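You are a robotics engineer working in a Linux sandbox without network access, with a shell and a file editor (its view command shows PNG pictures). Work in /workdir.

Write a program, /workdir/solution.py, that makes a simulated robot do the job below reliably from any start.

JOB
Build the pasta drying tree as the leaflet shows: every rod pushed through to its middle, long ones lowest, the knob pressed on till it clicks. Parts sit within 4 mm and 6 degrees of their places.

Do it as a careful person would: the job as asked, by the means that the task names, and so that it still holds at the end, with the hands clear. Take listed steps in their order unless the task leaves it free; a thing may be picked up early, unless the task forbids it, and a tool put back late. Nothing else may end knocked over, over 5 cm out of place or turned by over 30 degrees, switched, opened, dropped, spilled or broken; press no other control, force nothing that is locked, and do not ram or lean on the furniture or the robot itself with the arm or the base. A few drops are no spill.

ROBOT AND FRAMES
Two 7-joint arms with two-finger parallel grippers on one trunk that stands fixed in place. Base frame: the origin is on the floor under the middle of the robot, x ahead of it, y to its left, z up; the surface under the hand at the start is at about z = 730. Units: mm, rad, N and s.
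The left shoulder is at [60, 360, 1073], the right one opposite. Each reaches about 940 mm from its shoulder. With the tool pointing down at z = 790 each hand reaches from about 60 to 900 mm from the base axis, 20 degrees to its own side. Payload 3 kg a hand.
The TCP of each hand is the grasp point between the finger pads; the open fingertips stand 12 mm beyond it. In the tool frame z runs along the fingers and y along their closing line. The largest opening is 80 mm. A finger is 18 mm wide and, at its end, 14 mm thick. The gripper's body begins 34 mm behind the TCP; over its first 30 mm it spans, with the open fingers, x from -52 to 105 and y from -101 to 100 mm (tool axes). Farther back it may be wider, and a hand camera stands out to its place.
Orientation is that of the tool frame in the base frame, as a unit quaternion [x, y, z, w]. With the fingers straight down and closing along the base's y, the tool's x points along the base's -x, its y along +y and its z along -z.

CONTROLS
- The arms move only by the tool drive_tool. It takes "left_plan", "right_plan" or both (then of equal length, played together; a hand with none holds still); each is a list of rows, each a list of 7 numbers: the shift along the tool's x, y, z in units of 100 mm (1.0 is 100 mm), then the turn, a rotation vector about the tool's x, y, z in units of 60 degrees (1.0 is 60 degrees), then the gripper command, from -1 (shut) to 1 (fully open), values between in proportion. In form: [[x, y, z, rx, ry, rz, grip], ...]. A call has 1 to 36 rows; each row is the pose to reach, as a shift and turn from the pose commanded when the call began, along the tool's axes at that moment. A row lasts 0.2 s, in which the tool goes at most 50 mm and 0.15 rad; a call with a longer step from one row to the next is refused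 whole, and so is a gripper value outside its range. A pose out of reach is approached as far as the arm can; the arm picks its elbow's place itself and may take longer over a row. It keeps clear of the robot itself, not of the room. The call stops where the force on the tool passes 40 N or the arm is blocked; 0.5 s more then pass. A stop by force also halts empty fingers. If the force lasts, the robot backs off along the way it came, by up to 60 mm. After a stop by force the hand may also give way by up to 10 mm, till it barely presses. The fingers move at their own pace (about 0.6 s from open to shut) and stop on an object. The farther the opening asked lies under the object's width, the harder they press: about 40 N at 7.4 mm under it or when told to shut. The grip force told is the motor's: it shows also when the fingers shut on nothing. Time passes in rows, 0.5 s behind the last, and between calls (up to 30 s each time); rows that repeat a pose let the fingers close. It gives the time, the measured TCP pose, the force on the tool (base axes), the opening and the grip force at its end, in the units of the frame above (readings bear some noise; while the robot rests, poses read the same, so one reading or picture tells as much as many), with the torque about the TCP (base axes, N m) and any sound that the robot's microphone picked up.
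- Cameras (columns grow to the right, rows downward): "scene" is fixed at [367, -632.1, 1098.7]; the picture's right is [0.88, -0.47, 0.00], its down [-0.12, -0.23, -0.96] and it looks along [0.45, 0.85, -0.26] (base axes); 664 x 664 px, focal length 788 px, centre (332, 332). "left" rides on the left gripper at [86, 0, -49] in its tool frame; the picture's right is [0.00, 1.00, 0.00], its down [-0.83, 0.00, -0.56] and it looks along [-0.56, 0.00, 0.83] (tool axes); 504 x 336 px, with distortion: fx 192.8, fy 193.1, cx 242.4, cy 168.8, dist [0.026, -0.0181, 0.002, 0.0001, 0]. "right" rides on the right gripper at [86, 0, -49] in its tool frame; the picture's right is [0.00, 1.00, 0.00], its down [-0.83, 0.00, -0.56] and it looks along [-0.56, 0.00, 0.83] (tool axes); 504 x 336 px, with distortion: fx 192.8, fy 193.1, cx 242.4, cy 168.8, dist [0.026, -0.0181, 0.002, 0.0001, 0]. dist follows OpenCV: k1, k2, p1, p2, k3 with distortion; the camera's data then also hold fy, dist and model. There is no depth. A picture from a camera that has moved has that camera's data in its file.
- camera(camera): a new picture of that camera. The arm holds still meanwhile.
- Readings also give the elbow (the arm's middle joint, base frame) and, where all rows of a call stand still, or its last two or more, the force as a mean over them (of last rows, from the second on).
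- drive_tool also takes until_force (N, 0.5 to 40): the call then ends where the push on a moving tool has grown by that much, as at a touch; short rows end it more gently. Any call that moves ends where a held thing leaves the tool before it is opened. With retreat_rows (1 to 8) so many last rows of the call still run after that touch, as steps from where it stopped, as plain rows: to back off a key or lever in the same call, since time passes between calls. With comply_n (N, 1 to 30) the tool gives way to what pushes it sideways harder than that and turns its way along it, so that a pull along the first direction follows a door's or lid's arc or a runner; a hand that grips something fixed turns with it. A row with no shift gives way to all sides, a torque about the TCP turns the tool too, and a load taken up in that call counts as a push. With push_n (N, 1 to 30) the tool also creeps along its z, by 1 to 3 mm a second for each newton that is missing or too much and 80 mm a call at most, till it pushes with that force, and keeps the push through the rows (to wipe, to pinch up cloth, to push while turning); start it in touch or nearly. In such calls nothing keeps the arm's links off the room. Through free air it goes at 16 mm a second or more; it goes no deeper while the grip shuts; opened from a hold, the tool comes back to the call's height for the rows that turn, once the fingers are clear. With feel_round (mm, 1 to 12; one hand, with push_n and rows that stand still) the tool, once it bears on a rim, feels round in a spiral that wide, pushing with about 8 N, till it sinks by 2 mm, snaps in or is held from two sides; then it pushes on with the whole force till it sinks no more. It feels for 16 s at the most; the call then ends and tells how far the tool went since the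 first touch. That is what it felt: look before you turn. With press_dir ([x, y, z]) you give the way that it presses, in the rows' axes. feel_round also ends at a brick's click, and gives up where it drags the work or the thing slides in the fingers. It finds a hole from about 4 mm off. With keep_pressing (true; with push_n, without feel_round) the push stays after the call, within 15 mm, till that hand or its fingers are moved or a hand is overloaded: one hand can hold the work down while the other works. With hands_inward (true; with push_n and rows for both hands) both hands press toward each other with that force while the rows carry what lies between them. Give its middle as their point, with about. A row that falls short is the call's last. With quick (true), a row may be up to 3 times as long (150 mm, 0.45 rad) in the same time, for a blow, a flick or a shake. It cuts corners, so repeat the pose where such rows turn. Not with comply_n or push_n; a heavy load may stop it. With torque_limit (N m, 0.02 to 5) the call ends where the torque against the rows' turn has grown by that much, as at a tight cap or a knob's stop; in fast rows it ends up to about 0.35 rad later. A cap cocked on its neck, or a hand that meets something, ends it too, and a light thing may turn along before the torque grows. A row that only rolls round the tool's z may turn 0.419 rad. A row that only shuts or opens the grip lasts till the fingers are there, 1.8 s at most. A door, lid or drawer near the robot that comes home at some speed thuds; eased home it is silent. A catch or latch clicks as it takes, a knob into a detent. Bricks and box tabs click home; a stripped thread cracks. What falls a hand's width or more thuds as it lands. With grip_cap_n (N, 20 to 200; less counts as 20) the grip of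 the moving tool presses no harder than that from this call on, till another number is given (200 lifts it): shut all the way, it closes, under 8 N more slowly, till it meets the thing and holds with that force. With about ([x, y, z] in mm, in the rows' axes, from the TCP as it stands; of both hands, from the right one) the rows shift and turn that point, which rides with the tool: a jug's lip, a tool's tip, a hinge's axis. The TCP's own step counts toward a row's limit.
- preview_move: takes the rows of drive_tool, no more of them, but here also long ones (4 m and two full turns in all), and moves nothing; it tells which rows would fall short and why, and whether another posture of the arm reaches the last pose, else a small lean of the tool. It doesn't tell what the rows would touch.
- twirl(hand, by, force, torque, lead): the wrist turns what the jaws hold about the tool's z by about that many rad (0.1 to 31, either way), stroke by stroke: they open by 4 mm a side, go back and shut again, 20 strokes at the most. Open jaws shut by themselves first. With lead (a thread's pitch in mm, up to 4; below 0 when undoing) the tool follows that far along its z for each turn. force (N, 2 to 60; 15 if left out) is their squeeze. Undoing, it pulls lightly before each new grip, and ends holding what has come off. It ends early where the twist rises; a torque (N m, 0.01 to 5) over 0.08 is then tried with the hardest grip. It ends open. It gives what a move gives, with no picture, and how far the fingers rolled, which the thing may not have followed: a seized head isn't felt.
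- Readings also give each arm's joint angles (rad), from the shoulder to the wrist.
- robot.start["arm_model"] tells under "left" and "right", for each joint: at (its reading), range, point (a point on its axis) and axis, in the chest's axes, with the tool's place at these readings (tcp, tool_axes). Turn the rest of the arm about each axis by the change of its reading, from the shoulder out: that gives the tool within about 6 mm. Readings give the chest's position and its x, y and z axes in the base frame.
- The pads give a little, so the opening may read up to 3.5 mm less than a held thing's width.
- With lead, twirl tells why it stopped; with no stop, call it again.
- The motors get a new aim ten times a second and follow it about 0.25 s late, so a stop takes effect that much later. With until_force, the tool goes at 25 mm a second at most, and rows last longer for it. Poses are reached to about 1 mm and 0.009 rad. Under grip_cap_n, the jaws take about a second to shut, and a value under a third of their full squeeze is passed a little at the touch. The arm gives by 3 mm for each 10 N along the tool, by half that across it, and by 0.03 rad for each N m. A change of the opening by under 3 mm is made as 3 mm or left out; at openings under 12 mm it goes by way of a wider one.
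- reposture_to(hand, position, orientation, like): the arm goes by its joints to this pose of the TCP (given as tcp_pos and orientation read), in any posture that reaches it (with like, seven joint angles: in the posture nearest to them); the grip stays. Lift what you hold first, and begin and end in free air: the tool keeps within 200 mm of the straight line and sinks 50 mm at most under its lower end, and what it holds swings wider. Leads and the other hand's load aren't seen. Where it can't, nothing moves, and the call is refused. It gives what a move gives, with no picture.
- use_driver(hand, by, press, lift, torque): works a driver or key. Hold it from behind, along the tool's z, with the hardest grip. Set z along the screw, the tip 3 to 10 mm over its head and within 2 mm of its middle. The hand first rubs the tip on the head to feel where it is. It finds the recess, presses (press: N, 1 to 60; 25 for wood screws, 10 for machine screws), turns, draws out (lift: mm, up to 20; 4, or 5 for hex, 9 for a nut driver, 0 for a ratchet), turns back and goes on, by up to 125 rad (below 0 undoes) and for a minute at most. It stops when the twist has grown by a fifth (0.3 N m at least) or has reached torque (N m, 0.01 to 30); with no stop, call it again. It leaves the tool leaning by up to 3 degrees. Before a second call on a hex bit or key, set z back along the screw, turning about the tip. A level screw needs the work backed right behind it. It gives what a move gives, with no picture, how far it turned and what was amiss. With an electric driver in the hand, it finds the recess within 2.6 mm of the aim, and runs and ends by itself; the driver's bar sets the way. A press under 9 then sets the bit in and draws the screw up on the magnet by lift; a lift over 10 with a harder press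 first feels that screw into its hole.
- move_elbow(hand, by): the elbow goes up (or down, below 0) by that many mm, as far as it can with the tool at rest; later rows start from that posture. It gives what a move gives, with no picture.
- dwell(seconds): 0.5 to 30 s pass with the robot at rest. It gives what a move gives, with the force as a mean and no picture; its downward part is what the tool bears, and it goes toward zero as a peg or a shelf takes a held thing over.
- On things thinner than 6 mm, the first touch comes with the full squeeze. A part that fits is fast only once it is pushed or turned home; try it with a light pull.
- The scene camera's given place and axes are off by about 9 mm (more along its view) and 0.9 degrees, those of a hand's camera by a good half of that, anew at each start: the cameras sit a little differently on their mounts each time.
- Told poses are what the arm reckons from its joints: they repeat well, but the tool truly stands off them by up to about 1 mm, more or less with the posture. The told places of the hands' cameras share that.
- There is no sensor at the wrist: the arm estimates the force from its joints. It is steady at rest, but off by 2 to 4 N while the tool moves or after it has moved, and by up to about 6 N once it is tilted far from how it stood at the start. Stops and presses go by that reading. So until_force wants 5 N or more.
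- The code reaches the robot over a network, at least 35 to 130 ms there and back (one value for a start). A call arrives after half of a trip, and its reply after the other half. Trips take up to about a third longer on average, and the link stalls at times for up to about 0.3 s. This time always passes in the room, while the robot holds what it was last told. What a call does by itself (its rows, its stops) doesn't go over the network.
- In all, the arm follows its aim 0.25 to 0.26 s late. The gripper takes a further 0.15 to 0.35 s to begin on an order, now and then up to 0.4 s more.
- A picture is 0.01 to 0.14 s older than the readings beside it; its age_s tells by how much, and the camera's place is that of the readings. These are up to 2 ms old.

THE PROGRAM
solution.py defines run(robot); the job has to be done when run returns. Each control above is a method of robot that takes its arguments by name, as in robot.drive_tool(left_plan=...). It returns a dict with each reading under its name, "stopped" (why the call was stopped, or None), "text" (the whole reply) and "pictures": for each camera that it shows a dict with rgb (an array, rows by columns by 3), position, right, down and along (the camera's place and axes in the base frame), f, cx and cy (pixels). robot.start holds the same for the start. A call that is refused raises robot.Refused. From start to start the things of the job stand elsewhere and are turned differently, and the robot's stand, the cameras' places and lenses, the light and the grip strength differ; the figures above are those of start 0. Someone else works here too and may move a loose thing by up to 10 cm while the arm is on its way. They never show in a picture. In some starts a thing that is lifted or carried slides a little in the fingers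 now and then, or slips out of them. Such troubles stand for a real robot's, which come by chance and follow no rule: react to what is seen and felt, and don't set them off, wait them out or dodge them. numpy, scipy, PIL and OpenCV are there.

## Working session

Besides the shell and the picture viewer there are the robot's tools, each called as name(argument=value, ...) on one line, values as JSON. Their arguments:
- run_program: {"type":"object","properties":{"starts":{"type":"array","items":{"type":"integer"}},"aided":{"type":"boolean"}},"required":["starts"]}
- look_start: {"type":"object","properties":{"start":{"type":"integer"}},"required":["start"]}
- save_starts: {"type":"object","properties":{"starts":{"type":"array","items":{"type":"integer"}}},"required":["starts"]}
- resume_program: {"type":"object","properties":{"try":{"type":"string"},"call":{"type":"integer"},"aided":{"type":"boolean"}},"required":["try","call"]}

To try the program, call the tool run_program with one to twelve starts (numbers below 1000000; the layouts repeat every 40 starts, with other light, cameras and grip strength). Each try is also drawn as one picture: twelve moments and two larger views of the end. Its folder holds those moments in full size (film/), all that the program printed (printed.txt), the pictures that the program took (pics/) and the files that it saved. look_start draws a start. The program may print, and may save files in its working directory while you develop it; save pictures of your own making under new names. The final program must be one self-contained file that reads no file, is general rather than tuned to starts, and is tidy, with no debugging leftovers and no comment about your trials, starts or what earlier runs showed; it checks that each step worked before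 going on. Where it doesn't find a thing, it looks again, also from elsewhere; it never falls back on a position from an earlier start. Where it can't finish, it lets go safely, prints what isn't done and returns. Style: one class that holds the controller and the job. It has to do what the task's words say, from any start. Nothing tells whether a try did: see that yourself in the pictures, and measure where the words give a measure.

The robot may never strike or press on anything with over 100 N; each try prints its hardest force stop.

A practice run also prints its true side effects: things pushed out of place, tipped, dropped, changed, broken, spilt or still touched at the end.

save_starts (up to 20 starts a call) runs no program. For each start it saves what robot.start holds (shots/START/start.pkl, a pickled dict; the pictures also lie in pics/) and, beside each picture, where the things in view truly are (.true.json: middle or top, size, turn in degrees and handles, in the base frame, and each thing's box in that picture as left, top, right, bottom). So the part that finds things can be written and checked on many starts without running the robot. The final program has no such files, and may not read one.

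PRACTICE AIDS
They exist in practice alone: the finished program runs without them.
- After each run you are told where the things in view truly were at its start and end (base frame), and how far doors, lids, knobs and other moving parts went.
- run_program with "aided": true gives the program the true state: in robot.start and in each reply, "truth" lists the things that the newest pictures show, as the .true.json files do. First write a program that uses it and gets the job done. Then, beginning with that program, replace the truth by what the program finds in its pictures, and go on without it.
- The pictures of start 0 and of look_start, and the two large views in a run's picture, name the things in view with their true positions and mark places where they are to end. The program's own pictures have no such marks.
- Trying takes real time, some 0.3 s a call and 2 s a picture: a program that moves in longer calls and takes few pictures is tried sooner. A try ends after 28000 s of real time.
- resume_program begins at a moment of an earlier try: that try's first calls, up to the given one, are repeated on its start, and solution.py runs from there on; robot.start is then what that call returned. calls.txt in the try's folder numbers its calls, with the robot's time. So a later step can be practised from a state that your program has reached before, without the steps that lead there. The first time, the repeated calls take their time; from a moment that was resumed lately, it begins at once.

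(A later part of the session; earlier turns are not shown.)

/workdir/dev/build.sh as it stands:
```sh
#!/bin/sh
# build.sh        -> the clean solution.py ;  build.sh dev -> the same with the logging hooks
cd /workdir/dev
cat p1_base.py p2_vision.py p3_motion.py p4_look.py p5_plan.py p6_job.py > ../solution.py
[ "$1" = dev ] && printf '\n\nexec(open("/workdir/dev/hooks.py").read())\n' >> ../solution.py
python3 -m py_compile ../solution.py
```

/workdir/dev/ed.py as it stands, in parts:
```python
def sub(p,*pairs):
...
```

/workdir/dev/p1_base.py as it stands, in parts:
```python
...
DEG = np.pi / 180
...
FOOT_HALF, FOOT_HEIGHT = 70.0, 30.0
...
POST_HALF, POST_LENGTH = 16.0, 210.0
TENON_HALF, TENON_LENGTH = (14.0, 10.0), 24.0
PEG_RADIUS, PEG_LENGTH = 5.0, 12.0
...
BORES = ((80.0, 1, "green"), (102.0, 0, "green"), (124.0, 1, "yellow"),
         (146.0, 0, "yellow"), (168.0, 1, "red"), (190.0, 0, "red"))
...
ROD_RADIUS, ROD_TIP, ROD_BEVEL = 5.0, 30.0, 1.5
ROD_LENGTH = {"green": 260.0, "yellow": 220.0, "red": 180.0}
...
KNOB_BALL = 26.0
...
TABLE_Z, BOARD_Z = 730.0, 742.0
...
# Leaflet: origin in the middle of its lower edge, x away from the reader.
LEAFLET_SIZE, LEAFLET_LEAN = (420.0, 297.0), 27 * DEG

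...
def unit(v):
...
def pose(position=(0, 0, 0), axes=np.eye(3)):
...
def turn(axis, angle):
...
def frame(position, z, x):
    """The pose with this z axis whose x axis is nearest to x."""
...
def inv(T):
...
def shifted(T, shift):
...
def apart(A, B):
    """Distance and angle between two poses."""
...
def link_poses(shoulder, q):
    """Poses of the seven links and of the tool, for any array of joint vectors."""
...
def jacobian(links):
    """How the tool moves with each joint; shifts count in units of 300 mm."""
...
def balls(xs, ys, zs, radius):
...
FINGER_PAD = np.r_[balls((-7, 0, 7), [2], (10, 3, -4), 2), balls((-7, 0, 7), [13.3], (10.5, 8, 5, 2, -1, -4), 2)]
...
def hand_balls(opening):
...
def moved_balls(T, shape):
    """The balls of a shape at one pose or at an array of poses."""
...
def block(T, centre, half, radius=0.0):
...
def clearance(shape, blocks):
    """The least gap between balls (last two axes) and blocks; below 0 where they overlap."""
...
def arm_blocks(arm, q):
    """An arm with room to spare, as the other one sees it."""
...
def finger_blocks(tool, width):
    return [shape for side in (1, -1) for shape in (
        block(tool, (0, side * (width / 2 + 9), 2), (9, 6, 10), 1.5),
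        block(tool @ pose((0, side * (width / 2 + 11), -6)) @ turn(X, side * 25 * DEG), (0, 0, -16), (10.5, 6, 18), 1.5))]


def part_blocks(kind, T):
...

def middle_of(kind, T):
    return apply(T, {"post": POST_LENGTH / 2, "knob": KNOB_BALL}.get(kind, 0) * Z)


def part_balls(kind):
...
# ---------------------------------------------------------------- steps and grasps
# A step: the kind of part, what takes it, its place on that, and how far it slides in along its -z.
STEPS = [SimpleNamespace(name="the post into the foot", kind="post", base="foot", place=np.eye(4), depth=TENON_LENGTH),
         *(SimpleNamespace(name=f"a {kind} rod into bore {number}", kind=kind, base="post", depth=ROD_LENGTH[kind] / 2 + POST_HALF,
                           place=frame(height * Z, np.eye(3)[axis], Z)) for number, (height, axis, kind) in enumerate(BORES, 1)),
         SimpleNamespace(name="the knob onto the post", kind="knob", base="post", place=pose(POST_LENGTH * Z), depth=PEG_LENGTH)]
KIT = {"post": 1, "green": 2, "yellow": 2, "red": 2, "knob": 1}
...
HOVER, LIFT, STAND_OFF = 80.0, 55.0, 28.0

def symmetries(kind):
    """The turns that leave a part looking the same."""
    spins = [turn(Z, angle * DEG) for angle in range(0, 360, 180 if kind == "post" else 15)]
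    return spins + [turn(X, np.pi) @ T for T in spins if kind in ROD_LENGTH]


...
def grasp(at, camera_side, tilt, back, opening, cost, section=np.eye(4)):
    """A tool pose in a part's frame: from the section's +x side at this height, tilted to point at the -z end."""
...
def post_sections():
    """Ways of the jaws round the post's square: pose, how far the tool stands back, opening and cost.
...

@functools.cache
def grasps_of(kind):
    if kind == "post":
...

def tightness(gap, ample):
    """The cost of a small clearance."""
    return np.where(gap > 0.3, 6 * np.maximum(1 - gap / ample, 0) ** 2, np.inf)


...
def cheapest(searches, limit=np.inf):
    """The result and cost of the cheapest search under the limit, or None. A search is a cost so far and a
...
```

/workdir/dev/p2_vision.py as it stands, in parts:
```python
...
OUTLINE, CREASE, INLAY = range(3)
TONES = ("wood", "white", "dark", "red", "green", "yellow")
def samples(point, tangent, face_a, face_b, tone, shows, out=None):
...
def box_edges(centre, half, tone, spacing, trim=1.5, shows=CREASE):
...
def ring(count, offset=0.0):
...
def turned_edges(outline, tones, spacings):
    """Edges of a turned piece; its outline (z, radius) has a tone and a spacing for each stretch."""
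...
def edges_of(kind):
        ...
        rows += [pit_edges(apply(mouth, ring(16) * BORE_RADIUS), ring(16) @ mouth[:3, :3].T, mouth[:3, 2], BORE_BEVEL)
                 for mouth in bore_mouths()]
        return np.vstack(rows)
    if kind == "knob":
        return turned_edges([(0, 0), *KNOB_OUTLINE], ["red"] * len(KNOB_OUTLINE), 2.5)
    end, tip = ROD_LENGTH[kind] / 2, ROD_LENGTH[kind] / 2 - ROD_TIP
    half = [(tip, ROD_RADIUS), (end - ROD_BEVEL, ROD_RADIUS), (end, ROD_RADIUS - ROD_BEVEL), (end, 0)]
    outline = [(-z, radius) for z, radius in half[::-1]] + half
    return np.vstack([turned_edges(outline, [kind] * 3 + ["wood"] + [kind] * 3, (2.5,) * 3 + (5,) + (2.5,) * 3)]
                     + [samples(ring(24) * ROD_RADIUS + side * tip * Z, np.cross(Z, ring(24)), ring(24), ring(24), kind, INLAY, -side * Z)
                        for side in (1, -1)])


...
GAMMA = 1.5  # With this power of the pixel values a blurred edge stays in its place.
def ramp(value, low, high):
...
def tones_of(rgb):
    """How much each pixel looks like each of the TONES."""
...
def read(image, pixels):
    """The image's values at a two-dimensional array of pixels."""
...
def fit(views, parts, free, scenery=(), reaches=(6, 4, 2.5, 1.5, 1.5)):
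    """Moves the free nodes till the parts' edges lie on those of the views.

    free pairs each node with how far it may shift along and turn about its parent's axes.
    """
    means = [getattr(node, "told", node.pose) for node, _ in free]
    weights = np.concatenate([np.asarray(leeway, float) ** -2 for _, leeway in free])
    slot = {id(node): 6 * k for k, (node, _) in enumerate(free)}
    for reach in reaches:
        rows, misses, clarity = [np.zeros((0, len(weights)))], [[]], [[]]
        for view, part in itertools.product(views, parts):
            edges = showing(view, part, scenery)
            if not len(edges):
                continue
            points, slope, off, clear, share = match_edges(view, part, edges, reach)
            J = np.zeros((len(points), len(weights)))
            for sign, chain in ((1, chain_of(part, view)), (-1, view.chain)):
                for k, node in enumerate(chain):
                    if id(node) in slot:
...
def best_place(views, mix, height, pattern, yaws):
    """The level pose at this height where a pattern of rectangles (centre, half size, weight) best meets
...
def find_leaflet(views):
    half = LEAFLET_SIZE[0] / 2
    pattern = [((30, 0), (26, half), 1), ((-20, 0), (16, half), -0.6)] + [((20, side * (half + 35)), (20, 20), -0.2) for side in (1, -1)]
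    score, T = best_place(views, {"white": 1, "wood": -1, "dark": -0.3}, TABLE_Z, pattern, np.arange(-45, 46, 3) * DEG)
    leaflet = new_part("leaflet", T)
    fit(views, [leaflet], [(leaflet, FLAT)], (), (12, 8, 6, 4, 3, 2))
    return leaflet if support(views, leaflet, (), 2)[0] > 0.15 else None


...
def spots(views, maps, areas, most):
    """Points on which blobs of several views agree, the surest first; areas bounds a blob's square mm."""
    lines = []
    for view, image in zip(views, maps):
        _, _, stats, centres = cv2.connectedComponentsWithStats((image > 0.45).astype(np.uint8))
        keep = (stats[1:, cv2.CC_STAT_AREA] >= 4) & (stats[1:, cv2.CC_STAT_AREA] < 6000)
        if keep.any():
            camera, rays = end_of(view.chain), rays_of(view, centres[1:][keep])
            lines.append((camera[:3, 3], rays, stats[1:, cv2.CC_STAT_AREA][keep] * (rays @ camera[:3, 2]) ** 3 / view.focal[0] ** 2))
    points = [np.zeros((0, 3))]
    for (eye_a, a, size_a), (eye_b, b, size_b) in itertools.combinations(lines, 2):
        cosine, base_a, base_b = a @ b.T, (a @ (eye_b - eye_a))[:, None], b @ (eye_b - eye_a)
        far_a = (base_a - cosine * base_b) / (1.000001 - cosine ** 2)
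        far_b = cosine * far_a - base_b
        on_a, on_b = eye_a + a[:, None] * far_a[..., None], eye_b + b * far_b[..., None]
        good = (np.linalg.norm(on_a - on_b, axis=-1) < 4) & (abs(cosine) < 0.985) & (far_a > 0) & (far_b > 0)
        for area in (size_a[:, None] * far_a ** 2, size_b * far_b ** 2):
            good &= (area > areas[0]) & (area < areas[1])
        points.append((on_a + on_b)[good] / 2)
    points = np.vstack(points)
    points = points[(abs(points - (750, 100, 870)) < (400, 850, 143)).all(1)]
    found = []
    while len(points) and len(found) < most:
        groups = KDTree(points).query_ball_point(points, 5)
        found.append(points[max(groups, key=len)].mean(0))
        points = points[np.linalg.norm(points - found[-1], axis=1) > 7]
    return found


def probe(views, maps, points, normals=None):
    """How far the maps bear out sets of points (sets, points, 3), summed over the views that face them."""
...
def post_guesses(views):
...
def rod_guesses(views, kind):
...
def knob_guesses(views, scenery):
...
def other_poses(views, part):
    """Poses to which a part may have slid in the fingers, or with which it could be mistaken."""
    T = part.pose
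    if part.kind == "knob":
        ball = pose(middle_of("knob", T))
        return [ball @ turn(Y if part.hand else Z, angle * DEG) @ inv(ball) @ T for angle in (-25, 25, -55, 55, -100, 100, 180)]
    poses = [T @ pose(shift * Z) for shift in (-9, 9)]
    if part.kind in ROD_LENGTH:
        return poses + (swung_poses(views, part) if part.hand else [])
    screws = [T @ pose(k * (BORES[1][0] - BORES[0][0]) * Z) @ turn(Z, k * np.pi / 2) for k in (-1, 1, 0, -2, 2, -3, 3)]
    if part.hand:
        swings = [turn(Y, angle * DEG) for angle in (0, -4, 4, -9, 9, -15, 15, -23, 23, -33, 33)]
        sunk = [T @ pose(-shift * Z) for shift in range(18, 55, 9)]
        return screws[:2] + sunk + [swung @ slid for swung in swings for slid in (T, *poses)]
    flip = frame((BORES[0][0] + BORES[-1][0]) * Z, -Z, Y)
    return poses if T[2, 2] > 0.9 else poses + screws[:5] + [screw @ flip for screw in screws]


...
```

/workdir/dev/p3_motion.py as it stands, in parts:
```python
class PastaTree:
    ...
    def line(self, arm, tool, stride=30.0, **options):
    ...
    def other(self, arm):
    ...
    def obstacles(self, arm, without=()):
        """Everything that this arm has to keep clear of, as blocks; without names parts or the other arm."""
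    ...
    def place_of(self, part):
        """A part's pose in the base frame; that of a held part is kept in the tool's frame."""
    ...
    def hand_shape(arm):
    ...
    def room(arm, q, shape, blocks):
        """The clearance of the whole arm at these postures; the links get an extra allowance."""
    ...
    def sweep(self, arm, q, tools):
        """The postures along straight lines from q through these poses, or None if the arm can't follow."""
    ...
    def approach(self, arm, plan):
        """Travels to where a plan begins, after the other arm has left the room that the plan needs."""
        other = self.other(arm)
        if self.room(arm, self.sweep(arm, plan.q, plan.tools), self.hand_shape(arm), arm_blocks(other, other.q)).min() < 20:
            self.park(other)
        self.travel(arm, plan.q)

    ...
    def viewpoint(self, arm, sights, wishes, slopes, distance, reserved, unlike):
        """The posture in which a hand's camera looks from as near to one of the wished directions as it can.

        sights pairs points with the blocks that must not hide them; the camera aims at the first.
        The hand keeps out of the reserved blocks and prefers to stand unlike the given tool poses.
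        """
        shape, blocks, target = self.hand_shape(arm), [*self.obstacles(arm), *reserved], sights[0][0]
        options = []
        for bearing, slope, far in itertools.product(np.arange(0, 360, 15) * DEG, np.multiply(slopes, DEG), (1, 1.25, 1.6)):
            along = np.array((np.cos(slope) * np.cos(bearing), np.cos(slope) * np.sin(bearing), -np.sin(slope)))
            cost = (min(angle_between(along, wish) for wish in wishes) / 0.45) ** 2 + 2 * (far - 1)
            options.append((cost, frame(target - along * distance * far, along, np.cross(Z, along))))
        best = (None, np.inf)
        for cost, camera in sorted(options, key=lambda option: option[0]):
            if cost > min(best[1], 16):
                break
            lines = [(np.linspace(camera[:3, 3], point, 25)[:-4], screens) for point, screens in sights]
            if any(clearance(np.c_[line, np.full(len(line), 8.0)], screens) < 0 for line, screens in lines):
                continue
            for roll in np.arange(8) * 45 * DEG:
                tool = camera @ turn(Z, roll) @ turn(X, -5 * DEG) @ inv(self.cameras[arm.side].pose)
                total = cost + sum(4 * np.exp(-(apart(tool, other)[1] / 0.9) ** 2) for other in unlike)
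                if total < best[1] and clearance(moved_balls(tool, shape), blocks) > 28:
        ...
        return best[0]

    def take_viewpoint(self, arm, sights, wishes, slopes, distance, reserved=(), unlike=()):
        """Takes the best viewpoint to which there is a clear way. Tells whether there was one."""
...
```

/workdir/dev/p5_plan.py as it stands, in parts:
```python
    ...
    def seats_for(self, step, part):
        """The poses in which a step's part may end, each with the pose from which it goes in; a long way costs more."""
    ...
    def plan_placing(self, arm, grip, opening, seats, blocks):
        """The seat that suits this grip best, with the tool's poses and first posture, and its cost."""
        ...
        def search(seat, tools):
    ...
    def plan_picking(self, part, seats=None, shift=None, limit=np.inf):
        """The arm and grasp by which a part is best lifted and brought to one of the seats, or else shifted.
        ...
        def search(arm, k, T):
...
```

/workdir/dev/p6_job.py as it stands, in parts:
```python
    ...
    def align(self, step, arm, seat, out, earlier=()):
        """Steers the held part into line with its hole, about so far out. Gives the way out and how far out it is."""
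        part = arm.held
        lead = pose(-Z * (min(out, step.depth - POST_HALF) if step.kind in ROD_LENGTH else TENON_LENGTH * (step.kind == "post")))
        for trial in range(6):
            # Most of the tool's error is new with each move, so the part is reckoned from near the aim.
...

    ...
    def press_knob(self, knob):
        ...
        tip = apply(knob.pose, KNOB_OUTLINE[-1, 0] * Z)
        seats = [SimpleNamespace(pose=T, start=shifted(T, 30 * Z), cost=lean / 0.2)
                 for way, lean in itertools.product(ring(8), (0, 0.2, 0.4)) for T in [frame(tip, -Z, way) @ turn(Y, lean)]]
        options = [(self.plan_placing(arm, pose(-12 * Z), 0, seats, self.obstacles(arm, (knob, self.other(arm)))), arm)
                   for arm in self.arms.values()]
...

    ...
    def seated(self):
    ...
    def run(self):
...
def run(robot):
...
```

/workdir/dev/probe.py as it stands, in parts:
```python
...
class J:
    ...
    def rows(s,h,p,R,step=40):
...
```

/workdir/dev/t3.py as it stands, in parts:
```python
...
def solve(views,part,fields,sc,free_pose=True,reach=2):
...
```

```bash
cd /workdir/dev; awk 'length>120 {print FILENAME":"FNR": "$0}' p?_*.py
```

```text
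p1_base.py:234: FINGER = np.vstack([FINGER_PAD] + [balls((-5.5, 5.5), [y], [z], 5) for y, z in ((13, -12), (18, -18), (21, -24), (21, -30))])
p1_base.py:288:         block(tool @ pose((0, side * (width / 2 + 11), -6)) @ turn(X, side * 25 * DEG), (0, 0, -16), (10.5, 6, 18), 1.5))]
p1_base.py:297:         return [block(T @ turn(Y, LEAFLET_LEAN), (1, 0, LEAFLET_SIZE[1] / 2), (1, LEAFLET_SIZE[0] / 2, LEAFLET_SIZE[1] / 2))]
p1_base.py:324:          *(SimpleNamespace(name=f"a {kind} rod into bore {number}", kind=kind, base="post", depth=ROD_LENGTH[kind] / 2 + POST_HALF,
p1_base.py:325:                            place=frame(height * Z, np.eye(3)[axis], Z)) for number, (height, axis, kind) in enumerate(BORES, 1)),
p1_base.py:326:          SimpleNamespace(name="the knob onto the post", kind="knob", base="post", place=pose(POST_LENGTH * Z), depth=PEG_LENGTH)]
p1_base.py:375:     sections = [(np.eye(4), back, 2 * (POST_HALF + slack), (back / 8) ** 2 + (9 - slack) / 4) for back in (2, 7) for slack in (9, 5)]
p1_base.py:389:         return [grasp(at, side, tilt, back, opening, cost + ((at - 105) / 45) ** 2 + ((tilt - 15) / 40) ** 2 + (side < 0) * 0.3,
p1_base.py:393:                     (18, 40, 62, 84, 106, 130, 155, 185), (1, -1), range(-30, 61, 15) if k < 4 else (-15, 0, 15), (0, 90))]
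p1_base.py:397:             (way * skew, *rest) for way in (1, -1) for skew, *rest in ((25, KNOB_BALL, 35, 4), (45, 19, 42, 8), (67, 20, 43, 7))]
p1_base.py:405:                   for at, tilt, back, slack in itertools.product((66, 82, 90, 100, 112), (6, 15, 27), (3, 6, 8.5, 10), (9, 5))
p1_base.py:408:     anywhere = [grasp(at, side, tilt, 12 + (9 * abs(np.sin(tilt * DEG)) - 3.7) / np.cos(tilt * DEG), 2 * (ROD_RADIUS + slack),
p2_vision.py:22:             rows.append(samples(centre + (face_a + face_b) * half + run[:, None] * along, along, face_a, face_b, tone, shows))
p2_vision.py:65:         sheet = box_edges(Z * LEAFLET_SIZE[1] / 2, (0.2, LEAFLET_SIZE[0] / 2, LEAFLET_SIZE[1] / 2), "white", 12, 5, OUTLINE)
p2_vision.py:89:                      + [samples(ring(24) * ROD_RADIUS + side * tip * Z, np.cross(Z, ring(24)), ring(24), ring(24), kind, INLAY, -side * Z)
p2_vision.py:116:         ramp(hue, 38, 43) * ramp(hue, 75, 65) * ramp(saturation, 0.35, 0.55) * ramp(value, 0.15, 0.3)]).astype(np.float32)
p2_vision.py:121:     return SimpleNamespace(rgb=rgb ** GAMMA, tones=tones_of(rgb * chain[-1].gain), chain=chain, stands=stands, screens=screens,
p2_vision.py:123:                            centre=np.array((picture["cx"], picture["cy"])), dist=np.array(picture.get("dist", [0.0] * 5)))
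p2_vision.py:161:     inside = (local[..., 2] > 15) & (r2 < 2.7) & (pixels > 2).all(-1) & (pixels < np.array(view.rgb.shape[1::-1]) - 3).all(-1)
p2_vision.py:198:     chosen = np.choose(edges[:, 16].astype(int), (front[:, 0] != front[:, 1], front.any(1) & ~thin, face_on & front[:, 1]))
p2_vision.py:203:     screens = view.screens + [(B, half, radius + 0.8) for other in scenery if other is not part and other.kind != "board"
p2_vision.py:270:                         J[:, slot[id(node)]:slot[id(node)] + 6] += sign * np.c_[slope @ axes, np.cross(points - pivot, slope) @ axes]
p2_vision.py:278:             step = np.linalg.solve(J.T @ (J * weight[:, None]) + np.diag(weights), J.T @ (weight * off) - weights * drift)
p2_vision.py:338:         total, count = total + seen * read(view.tones @ np.float32([mix.get(tone, 0) for tone in TONES]), pixels), count + seen
p2_vision.py:360:     score, T = best_place(views, {"white": 1, "dark": -1}, BOARD_Z + FOOT_HEIGHT / 2, pattern, np.arange(-45, 45, 5) * DEG)
p2_vision.py:372:     pattern = [((30, 0), (26, half), 1), ((-20, 0), (16, half), -0.6)] + [((20, side * (half + 35)), (20, 20), -0.2) for side in (1, -1)]
p2_vision.py:396:             lines.append((camera[:3, 3], rays, stats[1:, cv2.CC_STAT_AREA][keep] * (rays @ camera[:3, 2]) ** 3 / view.focal[0] ** 2))
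p2_vision.py:438:     guesses = [T for T in guesses if TABLE_Z - 8 < (moved_balls(T, part_balls("post")) @ (0, 0, 1, -1)).min() < BOARD_Z + 40]
p2_vision.py:442:     score = probe(views, [cv2.dilate(image, np.ones((3, 3))) for image in maps], mouths[..., :3, 3] - mouths[..., :3, 2], mouths[..., :3, 2])
p2_vision.py:448:     return [frame((a + b) / 2, b - a, Z + 0.01 * X) for a, b in itertools.combinations(spots(views, maps, (60, 800), 12), 2)
p2_vision.py:455:     rods = [shape for rod in scenery if rod.kind == "red" and rod.hand is None for shape in part_blocks(rod.kind, rod.pose)]
p2_vision.py:467:     guesses = post_guesses(views) if kind == "post" else knob_guesses(views, scenery) if kind == "knob" else rod_guesses(views, kind)
p2_vision.py:489:     swings = np.array([[pose(sag * Z) @ turn(Y, angle * DEG) for sag in range(-4, 13, 4)] for angle in np.arange(-90, 90, 1.5)])
p2_vision.py:506:         return [ball @ turn(Y if part.hand else Z, angle * DEG) @ inv(ball) @ T for angle in (-25, 25, -55, 55, -100, 100, 180)]
p3_motion.py:142:         aside = np.linalg.pinv(jacobian(link_poses(arm.shoulder, direct)))[..., :3] @ self.random.normal(0, 0.22, (160, 3, 1))
p3_motion.py:159:             risk = (np.maximum(loads[:, 2] - BOARD_Z, 80) / 150) ** 2 + (np.maximum(self.near_edge + 60 - loads[:, 0], 0) / 60) ** 2
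p3_motion.py:221:         if self.room(arm, self.sweep(arm, plan.q, plan.tools), self.hand_shape(arm), arm_blocks(other, other.q)).min() < 20:
p3_motion.py:233:         self.line(arm, max((shifted(arm.aim, HOVER * unit(way)) for way in (back, back + Z, Z, Z - X, -X)), key=merit), 15)
p3_motion.py:243:         for bearing, slope, far in itertools.product(np.arange(0, 360, 15) * DEG, np.multiply(slopes, DEG), (1, 1.25, 1.6)):
p4_look.py:31:                     target = np.r_[middle[:2] + np.multiply(place, (1, side)) + self.random.uniform(-scatter, scatter, 2), BOARD_Z + 15]
p4_look.py:33:                     if self.take_viewpoint(arm, sights, [(wish[0], wish[1] * side, -1)], range(35, 86, 10), 340, unlike=been):
p4_look.py:130:         target = place[:3, 3] - (POST_HALF + 10) * unit(way) * (step.kind in ROD_LENGTH) + 10 * Z * (step.kind not in ROD_LENGTH)
p4_look.py:135:         reserved = part_blocks(step.kind, shifted(now, way)) + [shape for q in ([] if path is None else path) for shape in arm_blocks(arm, q)]
p4_look.py:136:         leaflet = [shape for part in self.parts if part.kind == "leaflet" for shape in part_blocks(part.kind, part.pose)]
p4_look.py:169:         riders = [(rod, inv(base.pose) @ rod.pose) for rod in self.seated() if rod.kind in ROD_LENGTH and rod is not part]
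p5_plan.py:12:         return [SimpleNamespace(pose=end, start=start, cost=(way - ways.min()) / 130) for end, start, way in zip(ends, starts, ways)]
p5_plan.py:17:         things = [shape for other in self.parts if other is not part for shape in part_blocks(other.kind, self.place_of(other))][1:]
p5_plan.py:28:                 seats += [SimpleNamespace(pose=T @ turn(Z, roll * DEG), start=shifted(T @ turn(Z, roll * DEG), LIFT * Z), cost=cost)
p5_plan.py:48:         return cheapest((seat.cost + cost, search(seat, tools)) for seat, cost, *tools in zip(seats, costs, starts, ends, aways))
p5_plan.py:71:             gaps = clearance(moved_balls(np.linspace(tool, [hover, *ends], 5), hand_balls(grasps[k].opening)), blocks).min(0)
p5_plan.py:86:                     searches += [(arm.cost + option.cost + 5 * closing ** 2, search(arm, k, T)) for arm in self.arms.values()]
p6_job.py:21:             if not self.line(arm, goal, 10, until_force=20 if part.kind == "post" else 12) and apart(arm.tool, goal)[0] > 5:
p6_job.py:57:         return self.plan_placing(arm, inv(arm.held.pose), arm.width + 18, seats, self.obstacles(arm, [self.other(arm)]))[0]
p6_job.py:62:         back = SimpleNamespace(pose=shifted(origin, 12 * Z), start=shifted(origin, LIFT * Z), cost=12 * (arm.held.kind not in ROD_LENGTH))
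p6_job.py:84:         lead = pose(-Z * (min(out, step.depth - POST_HALF) if step.kind in ROD_LENGTH else TENON_LENGTH * (step.kind == "post")))
p6_job.py:101:             if path is None or self.room(arm, path, hand_balls(arm.width), self.obstacles(arm, [self.other(arm)])).min() < 0:
p6_job.py:128:         """Brings the held part to its hole and a little way into it. Gives its seat, the way out and how far out it is."""
p6_job.py:181:                  for way, lean in itertools.product(ring(8), (0, 0.2, 0.4)) for T in [frame(tip, -Z, way) @ turn(Y, lean)]]
p6_job.py:219:             plan, _ = min((self.plan_picking(part, self.seats_for(step, part)) for part in loose), key=lambda option: option[1])
```

```bash
cd /workdir/dev; cat > /tmp/tidy.py <<'EOF'
from ed import sub
sub('p1_base.py',
('''FINGER = np.vstack([FINGER_PAD] + [balls((-5.5, 5.5), [y], [z], 5) for y, z in ((13, -12), (18, -18), (21, -24), (21, -30))])''',
'''FINGER_SHANK = [balls((-5.5, 5.5), [y], [z], 5) for y, z in ((13, -12), (18, -18), (21, -24), (21, -30))]
FINGER = np.vstack([FINGER_PAD, *FINGER_SHANK])'''),
('''    return [shape for side in (1, -1) for shape in (
        block(tool, (0, side * (width / 2 + 9), 2), (9, 6, 10), 1.5),
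        block(tool @ pose((0, side * (width / 2 + 11), -6)) @ turn(X, side * 25 * DEG), (0, 0, -16), (10.5, 6, 18), 1.5))]''',
'''    blocks = []
    for side in (1, -1):
        shank = tool @ pose((0, side * (width / 2 + 11), -6)) @ turn(X, side * 25 * DEG)
        blocks.append(block(tool, (0, side * (width / 2 + 9), 2), (9, 6, 10), 1.5))
        blocks.append(block(shank, (0, 0, -16), (10.5, 6, 18), 1.5))
    return blocks'''),
('''LEAFLET_SIZE, LEAFLET_LEAN = (420.0, 297.0), 27 * DEG''','''LEAFLET_HALF, LEAFLET_LEAN = (210.0, 148.5), 27 * DEG'''),
('''(1, 0, LEAFLET_SIZE[1] / 2), (1, LEAFLET_SIZE[0] / 2, LEAFLET_SIZE[1] / 2))]''','''(1, 0, LEAFLET_HALF[1]), (1, *LEAFLET_HALF))]'''),
('''def middle_of(kind, T):''','''def blocks_of(parts):
    """The blocks of resting parts."""
    return [shape for part in parts for shape in part_blocks(part.kind, part.pose)]


def middle_of(kind, T):'''),
('''# A step: the kind of part, what takes it, its place on that, and how far it slides in along its -z.
STEPS = [SimpleNamespace(name="the post into the foot", kind="post", base="foot", place=np.eye(4), depth=TENON_LENGTH),
         *(SimpleNamespace(name=f"a {kind} rod into bore {number}", kind=kind, base="post", depth=ROD_LENGTH[kind] / 2 + POST_HALF,
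                           place=frame(height * Z, np.eye(3)[axis], Z)) for number, (height, axis, kind) in enumerate(BORES, 1)),
         SimpleNamespace(name="the knob onto the post", kind="knob", base="post", place=pose(POST_LENGTH * Z), depth=PEG_LENGTH)]''',
'''

def new_step(name, kind, base, place, depth):
    """A step: the kind of part, what takes it, its place on that, and how far it slides in along its -z."""
    return SimpleNamespace(name=name, kind=kind, base=base, place=place, depth=depth)


STEPS = [new_step("the post into the foot", "post", "foot", np.eye(4), TENON_LENGTH),
         *(new_step(f"a {kind} rod into bore {number}", kind, "post", frame(height * Z, np.eye(3)[axis], Z),
                    ROD_LENGTH[kind] / 2 + POST_HALF) for number, (height, axis, kind) in enumerate(BORES, 1)),
         new_step("the knob onto the post", "knob", "post", pose(POST_LENGTH * Z), PEG_LENGTH)]'''),
('''(back / 8) ** 2 + (9 - slack) / 4) for back in (2, 7) for slack in (9, 5)]''','''(back / 8) ** 2 + (9 - slack) / 4)
                for back in (2, 7) for slack in (9, 5)]'''),
)
s=open('p1_base.py').read()
a=s.index('@functools.cache\ndef grasps_of'); b=s.index('def tightness')
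s=s[:a]+'''def post_grasps():
    grasps, heights = [], (18, 40, 62, 84, 106, 130, 155, 185)
    for k, (section, back, opening, cost) in enumerate(post_sections()):
        tilts = range(-30, 61, 15) if k < 4 else (-15, 0, 15)
        for at, side, tilt, face in itertools.product(heights, (1, -1), tilts, (0, 90)):
            extra = ((at - 105) / 45) ** 2 + ((tilt - 15) / 40) ** 2 + (side < 0) * 0.3
            grasps.append(grasp(at, side, tilt, back, opening, cost + extra, turn(Z, face * DEG) @ section))
    return grasps


def knob_grasps():
    # How far the jaws are skewed against the knob's axis, where they meet it, its width there, and the cost.
    skewed = ((25, KNOB_BALL, 35, 4), (45, 19, 42, 8), (67, 20, 43, 7))
    ways = [(0, KNOB_BALL, 31, 0), (90, 20.5, 41, 5), *skewed, *((-skew, *rest) for skew, *rest in skewed)]
    return [grasp(0, side, tilt, back, width + 2 * slack,
                  cost + ((tilt - 30 * (abs(skew) < 40)) / 35) ** 2 + (back / 5) ** 2 + (9 - slack) / 4,
                  pose(at * Z) @ turn(X, skew * DEG))
            for (skew, at, width, cost), side, tilt, back, slack in itertools.product(
                ways, (1, -1), (-50, -30, *range(-10, 71, 10)), (1, 4, 7.5), (9, 5))]


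def rod_grasps(half):
    grasps = []
    for at, tilt, back, slack in itertools.product((66, 82, 90, 100, 112), (6, 15, 27), (3, 6, 8.5, 10), (9, 5)):
        if at < half - 7 and back < 9 + tilt / 10:
            cost = ((at - 80) / 25) ** 2 + ((tilt - 15) / 10) ** 2 + ((back - 3) / 4) ** 2 + (9 - slack) / 4
            grasps.append(grasp(at, 1, tilt, back, 2 * (ROD_RADIUS + slack), cost))
    # For a rod that lies flat in a tight place: anywhere along it, with the fingertips just under its axis.
    for at, side, tilt, slack in itertools.product(np.arange(half - 5, 0, -13), (1, -1), (-25, 0, 20, 35, 50), (7, 3)):
        back = 12 + (9 * abs(np.sin(tilt * DEG)) - 3.7) / np.cos(tilt * DEG)
        grasps.append(grasp(at, side, tilt, back, 2 * (ROD_RADIUS + slack), 7 + (tilt / 30) ** 2 + (9 - slack) / 4))
    return grasps


@functools.cache
def grasps_of(kind):
    return post_grasps() if kind == "post" else knob_grasps() if kind == "knob" else rod_grasps(ROD_LENGTH[kind] / 2)


'''+s[b:]
open('p1_base.py','w').write(s)
sub('p2_vision.py',
('''            rows.append(samples(centre + (face_a + face_b) * half + run[:, None] * along, along, face_a, face_b, tone, shows))''',
'''            points = centre + (face_a + face_b) * half + run[:, None] * along
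            rows.append(samples(points, along, face_a, face_b, tone, shows))'''),
('''box_edges(Z * LEAFLET_SIZE[1] / 2, (0.2, LEAFLET_SIZE[0] / 2, LEAFLET_SIZE[1] / 2), "white"''','''box_edges(Z * LEAFLET_HALF[1], (0.2, *LEAFLET_HALF), "white"'''),
('''    return np.vstack([turned_edges(outline, [kind] * 3 + ["wood"] + [kind] * 3, (2.5,) * 3 + (5,) + (2.5,) * 3)]
                     + [samples(ring(24) * ROD_RADIUS + side * tip * Z, np.cross(Z, ring(24)), ring(24), ring(24), kind, INLAY, -side * Z)
                        for side in (1, -1)])''',
'''    rows, out = [turned_edges(outline, [kind] * 3 + ["wood"] + [kind] * 3, (2.5,) * 3 + (5,) + (2.5,) * 3)], ring(24)
    rows += [samples(out * ROD_RADIUS + way * tip, np.cross(Z, out), out, out, kind, INLAY, -way) for way in (Z, -Z)]
    return np.vstack(rows)'''),
('''ramp(saturation, 0.35, 0.55) * ramp(value, 0.15, 0.3)]).astype(np.float32)''','''ramp(saturation, 0.35, 0.55) * ramp(value, 0.15, 0.3),
    ]).astype(np.float32)'''),
('''    return SimpleNamespace(rgb=rgb ** GAMMA, tones=tones_of(rgb * chain[-1].gain), chain=chain, stands=stands, screens=screens,
                           focal=np.array((picture["f"], picture.get("fy", picture["f"]))),
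                           centre=np.array((picture["cx"], picture["cy"])), dist=np.array(picture.get("dist", [0.0] * 5)))''',
'''    return SimpleNamespace(
        rgb=rgb ** GAMMA, tones=tones_of(rgb * chain[-1].gain), chain=chain, stands=stands, screens=screens,
        focal=np.array((picture["f"], picture.get("fy", picture["f"]))),
        centre=np.array((picture["cx"], picture["cy"])), dist=np.array(picture.get("dist", [0.0] * 5)))'''),
('''    inside = (local[..., 2] > 15) & (r2 < 2.7) & (pixels > 2).all(-1) & (pixels < np.array(view.rgb.shape[1::-1]) - 3).all(-1)
    return pixels, inside''','''    inside = ((pixels > 2) & (pixels < np.array(view.rgb.shape[1::-1]) - 3)).all(-1)
    return pixels, inside & (local[..., 2] > 15) & (r2 < 2.7)'''),
('''    chosen = np.choose(edges[:, 16].astype(int), (front[:, 0] != front[:, 1], front.any(1) & ~thin, face_on & front[:, 1]))''',
'''    outline, crease, inlay = front[:, 0] != front[:, 1], front.any(1) & ~thin, face_on & front[:, 1]
    chosen = np.choose(edges[:, 16].astype(int), (outline, crease, inlay))'''),
('''    screens = view.screens + [(B, half, radius + 0.8) for other in scenery if other is not part and other.kind != "board"
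''','''    others = [other for other in scenery if other is not part and other.kind != "board"]
    screens = view.screens + [(B, half, radius + 0.8) for other in others
'''),
('''                        J[:, slot[id(node)]:slot[id(node)] + 6] += sign * np.c_[slope @ axes, np.cross(points - pivot, slope) @ axes]
            rows.append(J), misses.append(off), clarity.append(clear * share)
        J, off, clear = np.vstack(rows), np.concatenate(misses), np.concatenate(clarity)''',
'''                        J[:, slot[id(node)]] += sign * np.c_[slope @ axes, np.cross(points - pivot, slope) @ axes]
            matches.append((J, off, clear * share))
        J, off, clear = map(np.concatenate, zip(*matches))'''),
('''        rows, misses, clarity = [np.zeros((0, len(weights)))], [[]], [[]]
''','''        matches = [(np.zeros((0, len(weights))), [], [])]
'''),
('''slot = {id(node): 6 * k for''','''slot = {id(node): slice(6 * k, 6 * k + 6) for'''),
('''            step = np.linalg.solve(J.T @ (J * weight[:, None]) + np.diag(weights), J.T @ (weight * off) - weights * drift)''',
'''            stiffness = J.T @ (J * weight[:, None]) + np.diag(weights)
            step = np.linalg.solve(stiffness, J.T @ (weight * off) - weights * drift)'''),
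('''        total, count = total + seen * read(view.tones @ np.float32([mix.get(tone, 0) for tone in TONES]), pixels), count + seen''',
'''        image = view.tones @ np.float32([mix.get(tone, 0) for tone in TONES])
        total, count = total + seen * read(image, pixels), count + seen'''),
('''    score, T = best_place(views, {"white": 1, "dark": -1}, BOARD_Z + FOOT_HEIGHT / 2, pattern, np.arange(-45, 45, 5) * DEG)''',
'''    yaws = np.arange(-45, 45, 5) * DEG
    score, T = best_place(views, {"white": 1, "dark": -1}, BOARD_Z + FOOT_HEIGHT / 2, pattern, yaws)'''),
('''    half = LEAFLET_SIZE[0] / 2
    pattern = [((30, 0), (26, half), 1), ((-20, 0), (16, half), -0.6)] + [((20, side * (half + 35)), (20, 20), -0.2) for side in (1, -1)]
    score, T =''','''    half = LEAFLET_HALF[0]
    pattern = [((30, 0), (26, half), 1), ((-20, 0), (16, half), -0.6)]
    pattern += [((20, side * (half + 35)), (20, 20), -0.2) for side in (1, -1)]
    _, T ='''),
('''            lines.append((camera[:3, 3], rays, stats[1:, cv2.CC_STAT_AREA][keep] * (rays @ camera[:3, 2]) ** 3 / view.focal[0] ** 2))''',
'''            lines.append((camera[:3, 3], rays, sizes[keep] * (rays @ camera[:3, 2]) ** 3 / view.focal[0] ** 2))'''),
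('''        keep = (stats[1:, cv2.CC_STAT_AREA] >= 4) & (stats[1:, cv2.CC_STAT_AREA] < 6000)''','''        sizes = stats[1:, cv2.CC_STAT_AREA]
        keep = (sizes >= 4) & (sizes < 6000)'''),
('''    guesses = [T for T in guesses if TABLE_Z - 8 < (moved_balls(T, part_balls("post")) @ (0, 0, 1, -1)).min() < BOARD_Z + 40]''',
'''    shape = part_balls("post")
    guesses = [T for T in guesses if TABLE_Z - 8 < (moved_balls(T, shape) @ (0, 0, 1, -1)).min() < BOARD_Z + 40]'''),
('''    score = probe(views, [cv2.dilate(image, np.ones((3, 3))) for image in maps], mouths[..., :3, 3] - mouths[..., :3, 2], mouths[..., :3, 2])''',
'''    maps = [cv2.dilate(image, np.ones((3, 3))) for image in maps]
    score = probe(views, maps, mouths[..., :3, 3] - mouths[..., :3, 2], mouths[..., :3, 2])'''),
('''    return [frame((a + b) / 2, b - a, Z + 0.01 * X) for a, b in itertools.combinations(spots(views, maps, (60, 800), 12), 2)
''','''    tips = spots(views, maps, (60, 800), 12)
    return [frame((a + b) / 2, b - a, Z + 0.01 * X) for a, b in itertools.combinations(tips, 2)
'''),
('''    rods = [shape for rod in scenery if rod.kind == "red" and rod.hand is None for shape in part_blocks(rod.kind, rod.pose)]''',
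'''    rods = blocks_of(rod for rod in scenery if rod.kind == "red" and rod.hand is None)'''),
('''    guesses = post_guesses(views) if kind == "post" else knob_guesses(views, scenery) if kind == "knob" else rod_guesses(views, kind)
''','''    if kind in ROD_LENGTH:
        guesses = rod_guesses(views, kind)
    else:
        guesses = post_guesses(views) if kind == "post" else knob_guesses(views, scenery)
'''),
('''    swings = np.array([[pose(sag * Z) @ turn(Y, angle * DEG) for sag in range(-4, 13, 4)] for angle in np.arange(-90, 90, 1.5)])''',
'''    angles = np.arange(-90, 90, 1.5) * DEG
    swings = np.array([[pose(sag * Z) @ turn(Y, angle) for sag in range(-4, 13, 4)] for angle in angles])'''),
('''        ball = pose(middle_of("knob", T))
        return [ball @ turn(Y if part.hand else Z, angle * DEG) @ inv(ball) @ T for angle in (-25, 25, -55, 55, -100, 100, 180)]''',
'''        ball, axis = pose(middle_of("knob", T)), Y if part.hand else Z
        return [ball @ turn(axis, angle * DEG) @ inv(ball) @ T for angle in (-25, 25, -55, 55, -100, 100, 180)]'''),
)
sub('p3_motion.py',
('''        aside = np.linalg.pinv(jacobian(link_poses(arm.shoulder, direct)))[..., :3] @ self.random.normal(0, 0.22, (160, 3, 1))
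''','''        shifts = self.random.normal(0, 0.22, (160, 3, 1))
        aside = np.linalg.pinv(jacobian(link_poses(arm.shoulder, direct)))[..., :3] @ shifts
'''),
('''            risk = (np.maximum(loads[:, 2] - BOARD_Z, 80) / 150) ** 2 + (np.maximum(self.near_edge + 60 - loads[:, 0], 0) / 60) ** 2
''','''            risk = (np.maximum(loads[:, 2] - BOARD_Z, 80) / 150) ** 2
            risk += (np.maximum(self.near_edge + 60 - loads[:, 0], 0) / 60) ** 2
'''),
('''        other = self.other(arm)
        if self.room(arm, self.sweep(arm, plan.q, plan.tools), self.hand_shape(arm), arm_blocks(other, other.q)).min() < 20:''',
'''        other, path = self.other(arm), self.sweep(arm, plan.q, plan.tools)
        if self.room(arm, path, self.hand_shape(arm), arm_blocks(other, other.q)).min() < 20:'''),
('''        self.line(arm, max((shifted(arm.aim, HOVER * unit(way)) for way in (back, back + Z, Z, Z - X, -X)), key=merit), 15)''',
'''        ends = [shifted(arm.aim, HOVER * unit(way)) for way in (back, back + Z, Z, Z - X, -X)]
        self.line(arm, max(ends, key=merit), 15)'''),
('''        options = []
        for bearing, slope, far in itertools.product(np.arange(0, 360, 15) * DEG, np.multiply(slopes, DEG), (1, 1.25, 1.6)):''',
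'''        options, bearings = [], np.arange(0, 360, 15) * DEG
        for bearing, slope, far in itertools.product(bearings, np.multiply(slopes, DEG), (1, 1.25, 1.6)):'''),
)
sub('p4_look.py',
('''                    target = np.r_[middle[:2] + np.multiply(place, (1, side)) + self.random.uniform(-scatter, scatter, 2), BOARD_Z + 15]
                    sights = [(target, arm_blocks(self.other(arm), self.other(arm).q))]
                    if self.take_viewpoint(arm, sights, [(wish[0], wish[1] * side, -1)], range(35, 86, 10), 340, unlike=been):''',
'''                    target = middle[:2] + np.multiply(place, (1, side)) + self.random.uniform(-scatter, scatter, 2)
                    sights = [(np.r_[target, BOARD_Z + 15], arm_blocks(self.other(arm), self.other(arm).q))]
                    wishes = [(wish[0], wish[1] * side, -1)]
                    if self.take_viewpoint(arm, sights, wishes, range(35, 86, 10), 340, unlike=been):'''),
('''        target = place[:3, 3] - (POST_HALF + 10) * unit(way) * (step.kind in ROD_LENGTH) + 10 * Z * (step.kind not in ROD_LENGTH)''',
'''        target = place[:3, 3] + (-(POST_HALF + 10) * unit(way) if step.kind in ROD_LENGTH else 10 * Z)'''),
('''        reserved = part_blocks(step.kind, shifted(now, way)) + [shape for q in ([] if path is None else path) for shape in arm_blocks(arm, q)]
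        leaflet = [shape for part in self.parts if part.kind == "leaflet" for shape in part_blocks(part.kind, part.pose)]
''','''        reserved = part_blocks(step.kind, shifted(now, way))
        reserved += [] if path is None else [shape for q in path for shape in arm_blocks(arm, q)]
        leaflet = blocks_of(part for part in self.parts if part.kind == "leaflet")
'''),
('''        riders = [(rod, inv(base.pose) @ rod.pose) for rod in self.seated() if rod.kind in ROD_LENGTH and rod is not part]
''','''        rods = [rod for rod in self.seated() if rod.kind in ROD_LENGTH and rod is not part]
        riders = [(rod, inv(base.pose) @ rod.pose) for rod in rods]
'''),
)
sub('p5_plan.py',
('''        return [SimpleNamespace(pose=end, start=start, cost=(way - ways.min()) / 130) for end, start, way in zip(ends, starts, ways)]''',
'''        return [new_seat(end, start, (way - ways.min()) / 130) for end, start, way in zip(ends, starts, ways)]'''),
('''        things = [shape for other in self.parts if other is not part for shape in part_blocks(other.kind, self.place_of(other))][1:]
''','''        others = [other for other in self.parts if other is not part]
        things = [shape for other in others for shape in part_blocks(other.kind, self.place_of(other))][1:]
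'''),
('''                seats += [SimpleNamespace(pose=T @ turn(Z, roll * DEG), start=shifted(T @ turn(Z, roll * DEG), LIFT * Z), cost=cost)
                          for roll in range(0, 360, 90 if part.kind == "post" else 360)]''',
'''                rolled = [T @ turn(Z, roll * DEG) for roll in range(0, 360, 90 if part.kind == "post" else 360)]
                seats += [new_seat(end, shifted(end, LIFT * Z), cost) for end in rolled]'''),
('''        return cheapest((seat.cost + cost, search(seat, tools)) for seat, cost, *tools in zip(seats, costs, starts, ends, aways))''',
'''        options = zip(seats, costs, starts, ends, aways)
        return cheapest((seat.cost + cost, search(seat, tools)) for seat, cost, *tools in options)'''),
('''            gaps = clearance(moved_balls(np.linspace(tool, [hover, *ends], 5), hand_balls(grasps[k].opening)), blocks).min(0)
''','''            sweep = np.linspace(tool, [hover, *ends], 5)
            gaps = clearance(moved_balls(sweep, hand_balls(grasps[k].opening)), blocks).min(0)
'''),
('''                    searches += [(arm.cost + option.cost + 5 * closing ** 2, search(arm, k, T)) for arm in self.arms.values()]''',
'''                    cost = option.cost + 5 * closing ** 2
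                    searches += [(arm.cost + cost, search(arm, k, T)) for arm in self.arms.values()]'''),
)
sub('p1_base.py',('''def symmetries(kind):''','''def new_seat(end, start, cost):
    """A pose in which a part may end, with the pose from which it goes there in a straight line."""
    return SimpleNamespace(pose=end, start=start, cost=cost)


def symmetries(kind):'''))
sub('p6_job.py',
('''            if not self.line(arm, goal, 10, until_force=20 if part.kind == "post" else 12) and apart(arm.tool, goal)[0] > 5:''',
'''            arrived = self.line(arm, goal, 10, until_force=20 if part.kind == "post" else 12)
            if not arrived and apart(arm.tool, goal)[0] > 5:'''),
('''        return self.plan_placing(arm, inv(arm.held.pose), arm.width + 18, seats, self.obstacles(arm, [self.other(arm)]))[0]''',
'''        blocks = self.obstacles(arm, [self.other(arm)])
        return self.plan_placing(arm, inv(arm.held.pose), arm.width + 18, seats, blocks)[0]'''),
('''        back = SimpleNamespace(pose=shifted(origin, 12 * Z), start=shifted(origin, LIFT * Z), cost=12 * (arm.held.kind not in ROD_LENGTH))''',
'''        back = new_seat(shifted(origin, 12 * Z), shifted(origin, LIFT * Z), 12 * (arm.held.kind not in ROD_LENGTH))'''),
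('''        part = arm.held
        lead = pose(-Z * (min(out, step.depth - POST_HALF) if step.kind in ROD_LENGTH else TENON_LENGTH * (step.kind == "post")))
''','''        part = arm.held
        lead = pose(-Z * {"post": TENON_LENGTH, "knob": 0}.get(step.kind, min(out, step.depth - POST_HALF)))
'''),
('''            if path is None or self.room(arm, path, hand_balls(arm.width), self.obstacles(arm, [self.other(arm)])).min() < 0:''',
'''            blocks = self.obstacles(arm, [self.other(arm)])
            if path is None or self.room(arm, path, hand_balls(arm.width), blocks).min() < 0:'''),
('''"""Brings the held part to its hole and a little way into it. Gives its seat, the way out and how far out it is."""''',
'''"""Brings the held part a little way into its hole. Gives its seat, the way out and how far out it is."""'''),
('''        seats = [SimpleNamespace(pose=T, start=shifted(T, 30 * Z), cost=lean / 0.2)
                 for way, lean in itertools.product(ring(8), (0, 0.2, 0.4)) for T in [frame(tip, -Z, way) @ turn(Y, lean)]]
''','''        ends = [(frame(tip, -Z, way) @ turn(Y, lean), lean) for way in ring(8) for lean in (0, 0.2, 0.4)]
        seats = [new_seat(end, shifted(end, 30 * Z), lean / 0.2) for end, lean in ends]
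'''),
('''            plan, _ = min((self.plan_picking(part, self.seats_for(step, part)) for part in loose), key=lambda option: option[1])
''','''            options = [self.plan_picking(part, self.seats_for(step, part)) for part in loose]
            plan, _ = min(options, key=lambda option: option[1])
'''),
)
EOF
PYTHONPATH=. python3 /tmp/tidy.py; awk 'length>120 {print FILENAME":"FNR": "$0}' p?_*.py; grep -n LEAFLET_SIZE p?_*.py; ./build.sh dev
cat > t46.py <<'EOF'
import numpy as np
def load(d):
    g={}; exec(''.join(open(f'{d}/{f}.py').read() for f in ('p1_base','p2_vision','p3_motion','p4_look','p5_plan','p6_job')),g); return g
A,B=load('bak'),load('.')
for k in A['EDGES']: print(k,np.allclose(A['EDGES'][k],B['EDGES'][k]),end=' ')
for k in A['KIT']:
    a,b=A['grasps_of'](k),B['grasps_of'](k); print(k,len(a)==len(b),all(np.allclose(x.pose,y.pose) and np.isclose(x.cost,y.cost) and x.opening==y.opening for x,y in zip(a,b)),end=' ')
print(np.allclose(A['hand_balls'](30),B['hand_balls'](30)), all(np.allclose(x.place,y.place) and x.depth==y.depth and x.name==y.name and x.base==y.base for x,y in zip(A['STEPS'],B['STEPS'])))
print(all(np.allclose(x[0],y[0]) and np.allclose(x[1],y[1]) for x,y in zip(A['finger_blocks'](np.eye(4),20)+A['part_blocks']('leaflet',np.eye(4)),B['finger_blocks'](np.eye(4),20)+B['part_blocks']('leaflet',np.eye(4)))))
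EOF
python3 t46.py; cat t26.py
```

```text
board True leaflet True foot True post True knob True green True yellow True red True post True True green True True yellow True True red True True knob True True True True
True
"""offline first survey on all datasets: per-camera calibration and support"""
from rd import *
from devtruth import truth_of
import os
def data(d):
    if os.path.exists(d+'/survey.pkl'):
        start,log,parts=pickle.load(open(d+'/survey.pkl','rb')); return start,[(p,{k:st[k][:3] for k in SIDES}) for p,st in log[1:8]]
    start,dump=pickle.load(open(d+'/dump.pkl','rb')); return start,[(p,{k:st['arms'][k][:3] for k in SIDES}) for p,st in dump[1:8]]
def offline(d,spoil=None):
    start,log=data(d)
    s=PastaTree(SimpleNamespace(start=start)); keep=[]
    if spoil is not None:
        for k,c in s.cameras.items(): c.pose=c.told=c.told@nudge(spoil[k])
    def overview(middle,scatter):
        if keep: return []
        V=[]
        for pics,st in log:
            for k,a in s.arms.items(): a.tool,a.q,a.width=st[k]
            V+=s.views_of(pics)
        keep.extend(V); return V
    s.overview=overview; s.survey(0); return s,keep
def sets():
    seen={}
    for d in sorted(glob.glob('/workdir/runs/0*_start*')):
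        if int(d.split('/')[-1][:3])>=17 and (os.path.exists(d+'/survey.pkl') or os.path.exists(d+'/dump.pkl')): seen.setdefault(int(d.split('start')[1]),d)
    return list(seen.items())
def report(i,s,V,dt):
    th=truth_of(i%40); P=[p for p in s.parts if p.kind in KIT]
    e=[min(np.linalg.norm(apply(p.pose,Z*{'post':99,'knob':20.5}.get(p.kind,0))-t['centre']) for t in th) for p in P]
    row=[]
    for k,c in s.cameras.items():
        v=[w for w in V if w.chain[-1] is c]; d=step_of(inv(c.told)@c.pose)
        row.append(f'{k[0]} {np.linalg.norm(d[:3]):4.1f}mm {np.linalg.norm(d[3:])/DEG:.1f}d foot{support(v,s.parts[1],s.parts)[0]:.2f} rods{np.mean([support(v,p,s.parts)[0] for p in P if p.kind in ROD_LENGTH]):.2f}')
    print(i,len(P),f'err{max(e):.1f}',*row,f'{dt:.0f}s',sep=' | ',flush=True)
if __name__=='__main__':
    for i,d in sets()[eval(sys.argv[1])]:
        t=time.time(); s,V=offline(d); report(i,s,V,time.time()-t)
```

```bash
cd /workdir/dev; ./build.sh; tail -4 ../solution.py; grep -c "" ../solution.py; cp p?_*.py bak/; cp ../solution.py bak/solution_clean_046.py
```

```text
def run(robot):
    PastaTree(robot).run()
1925
```

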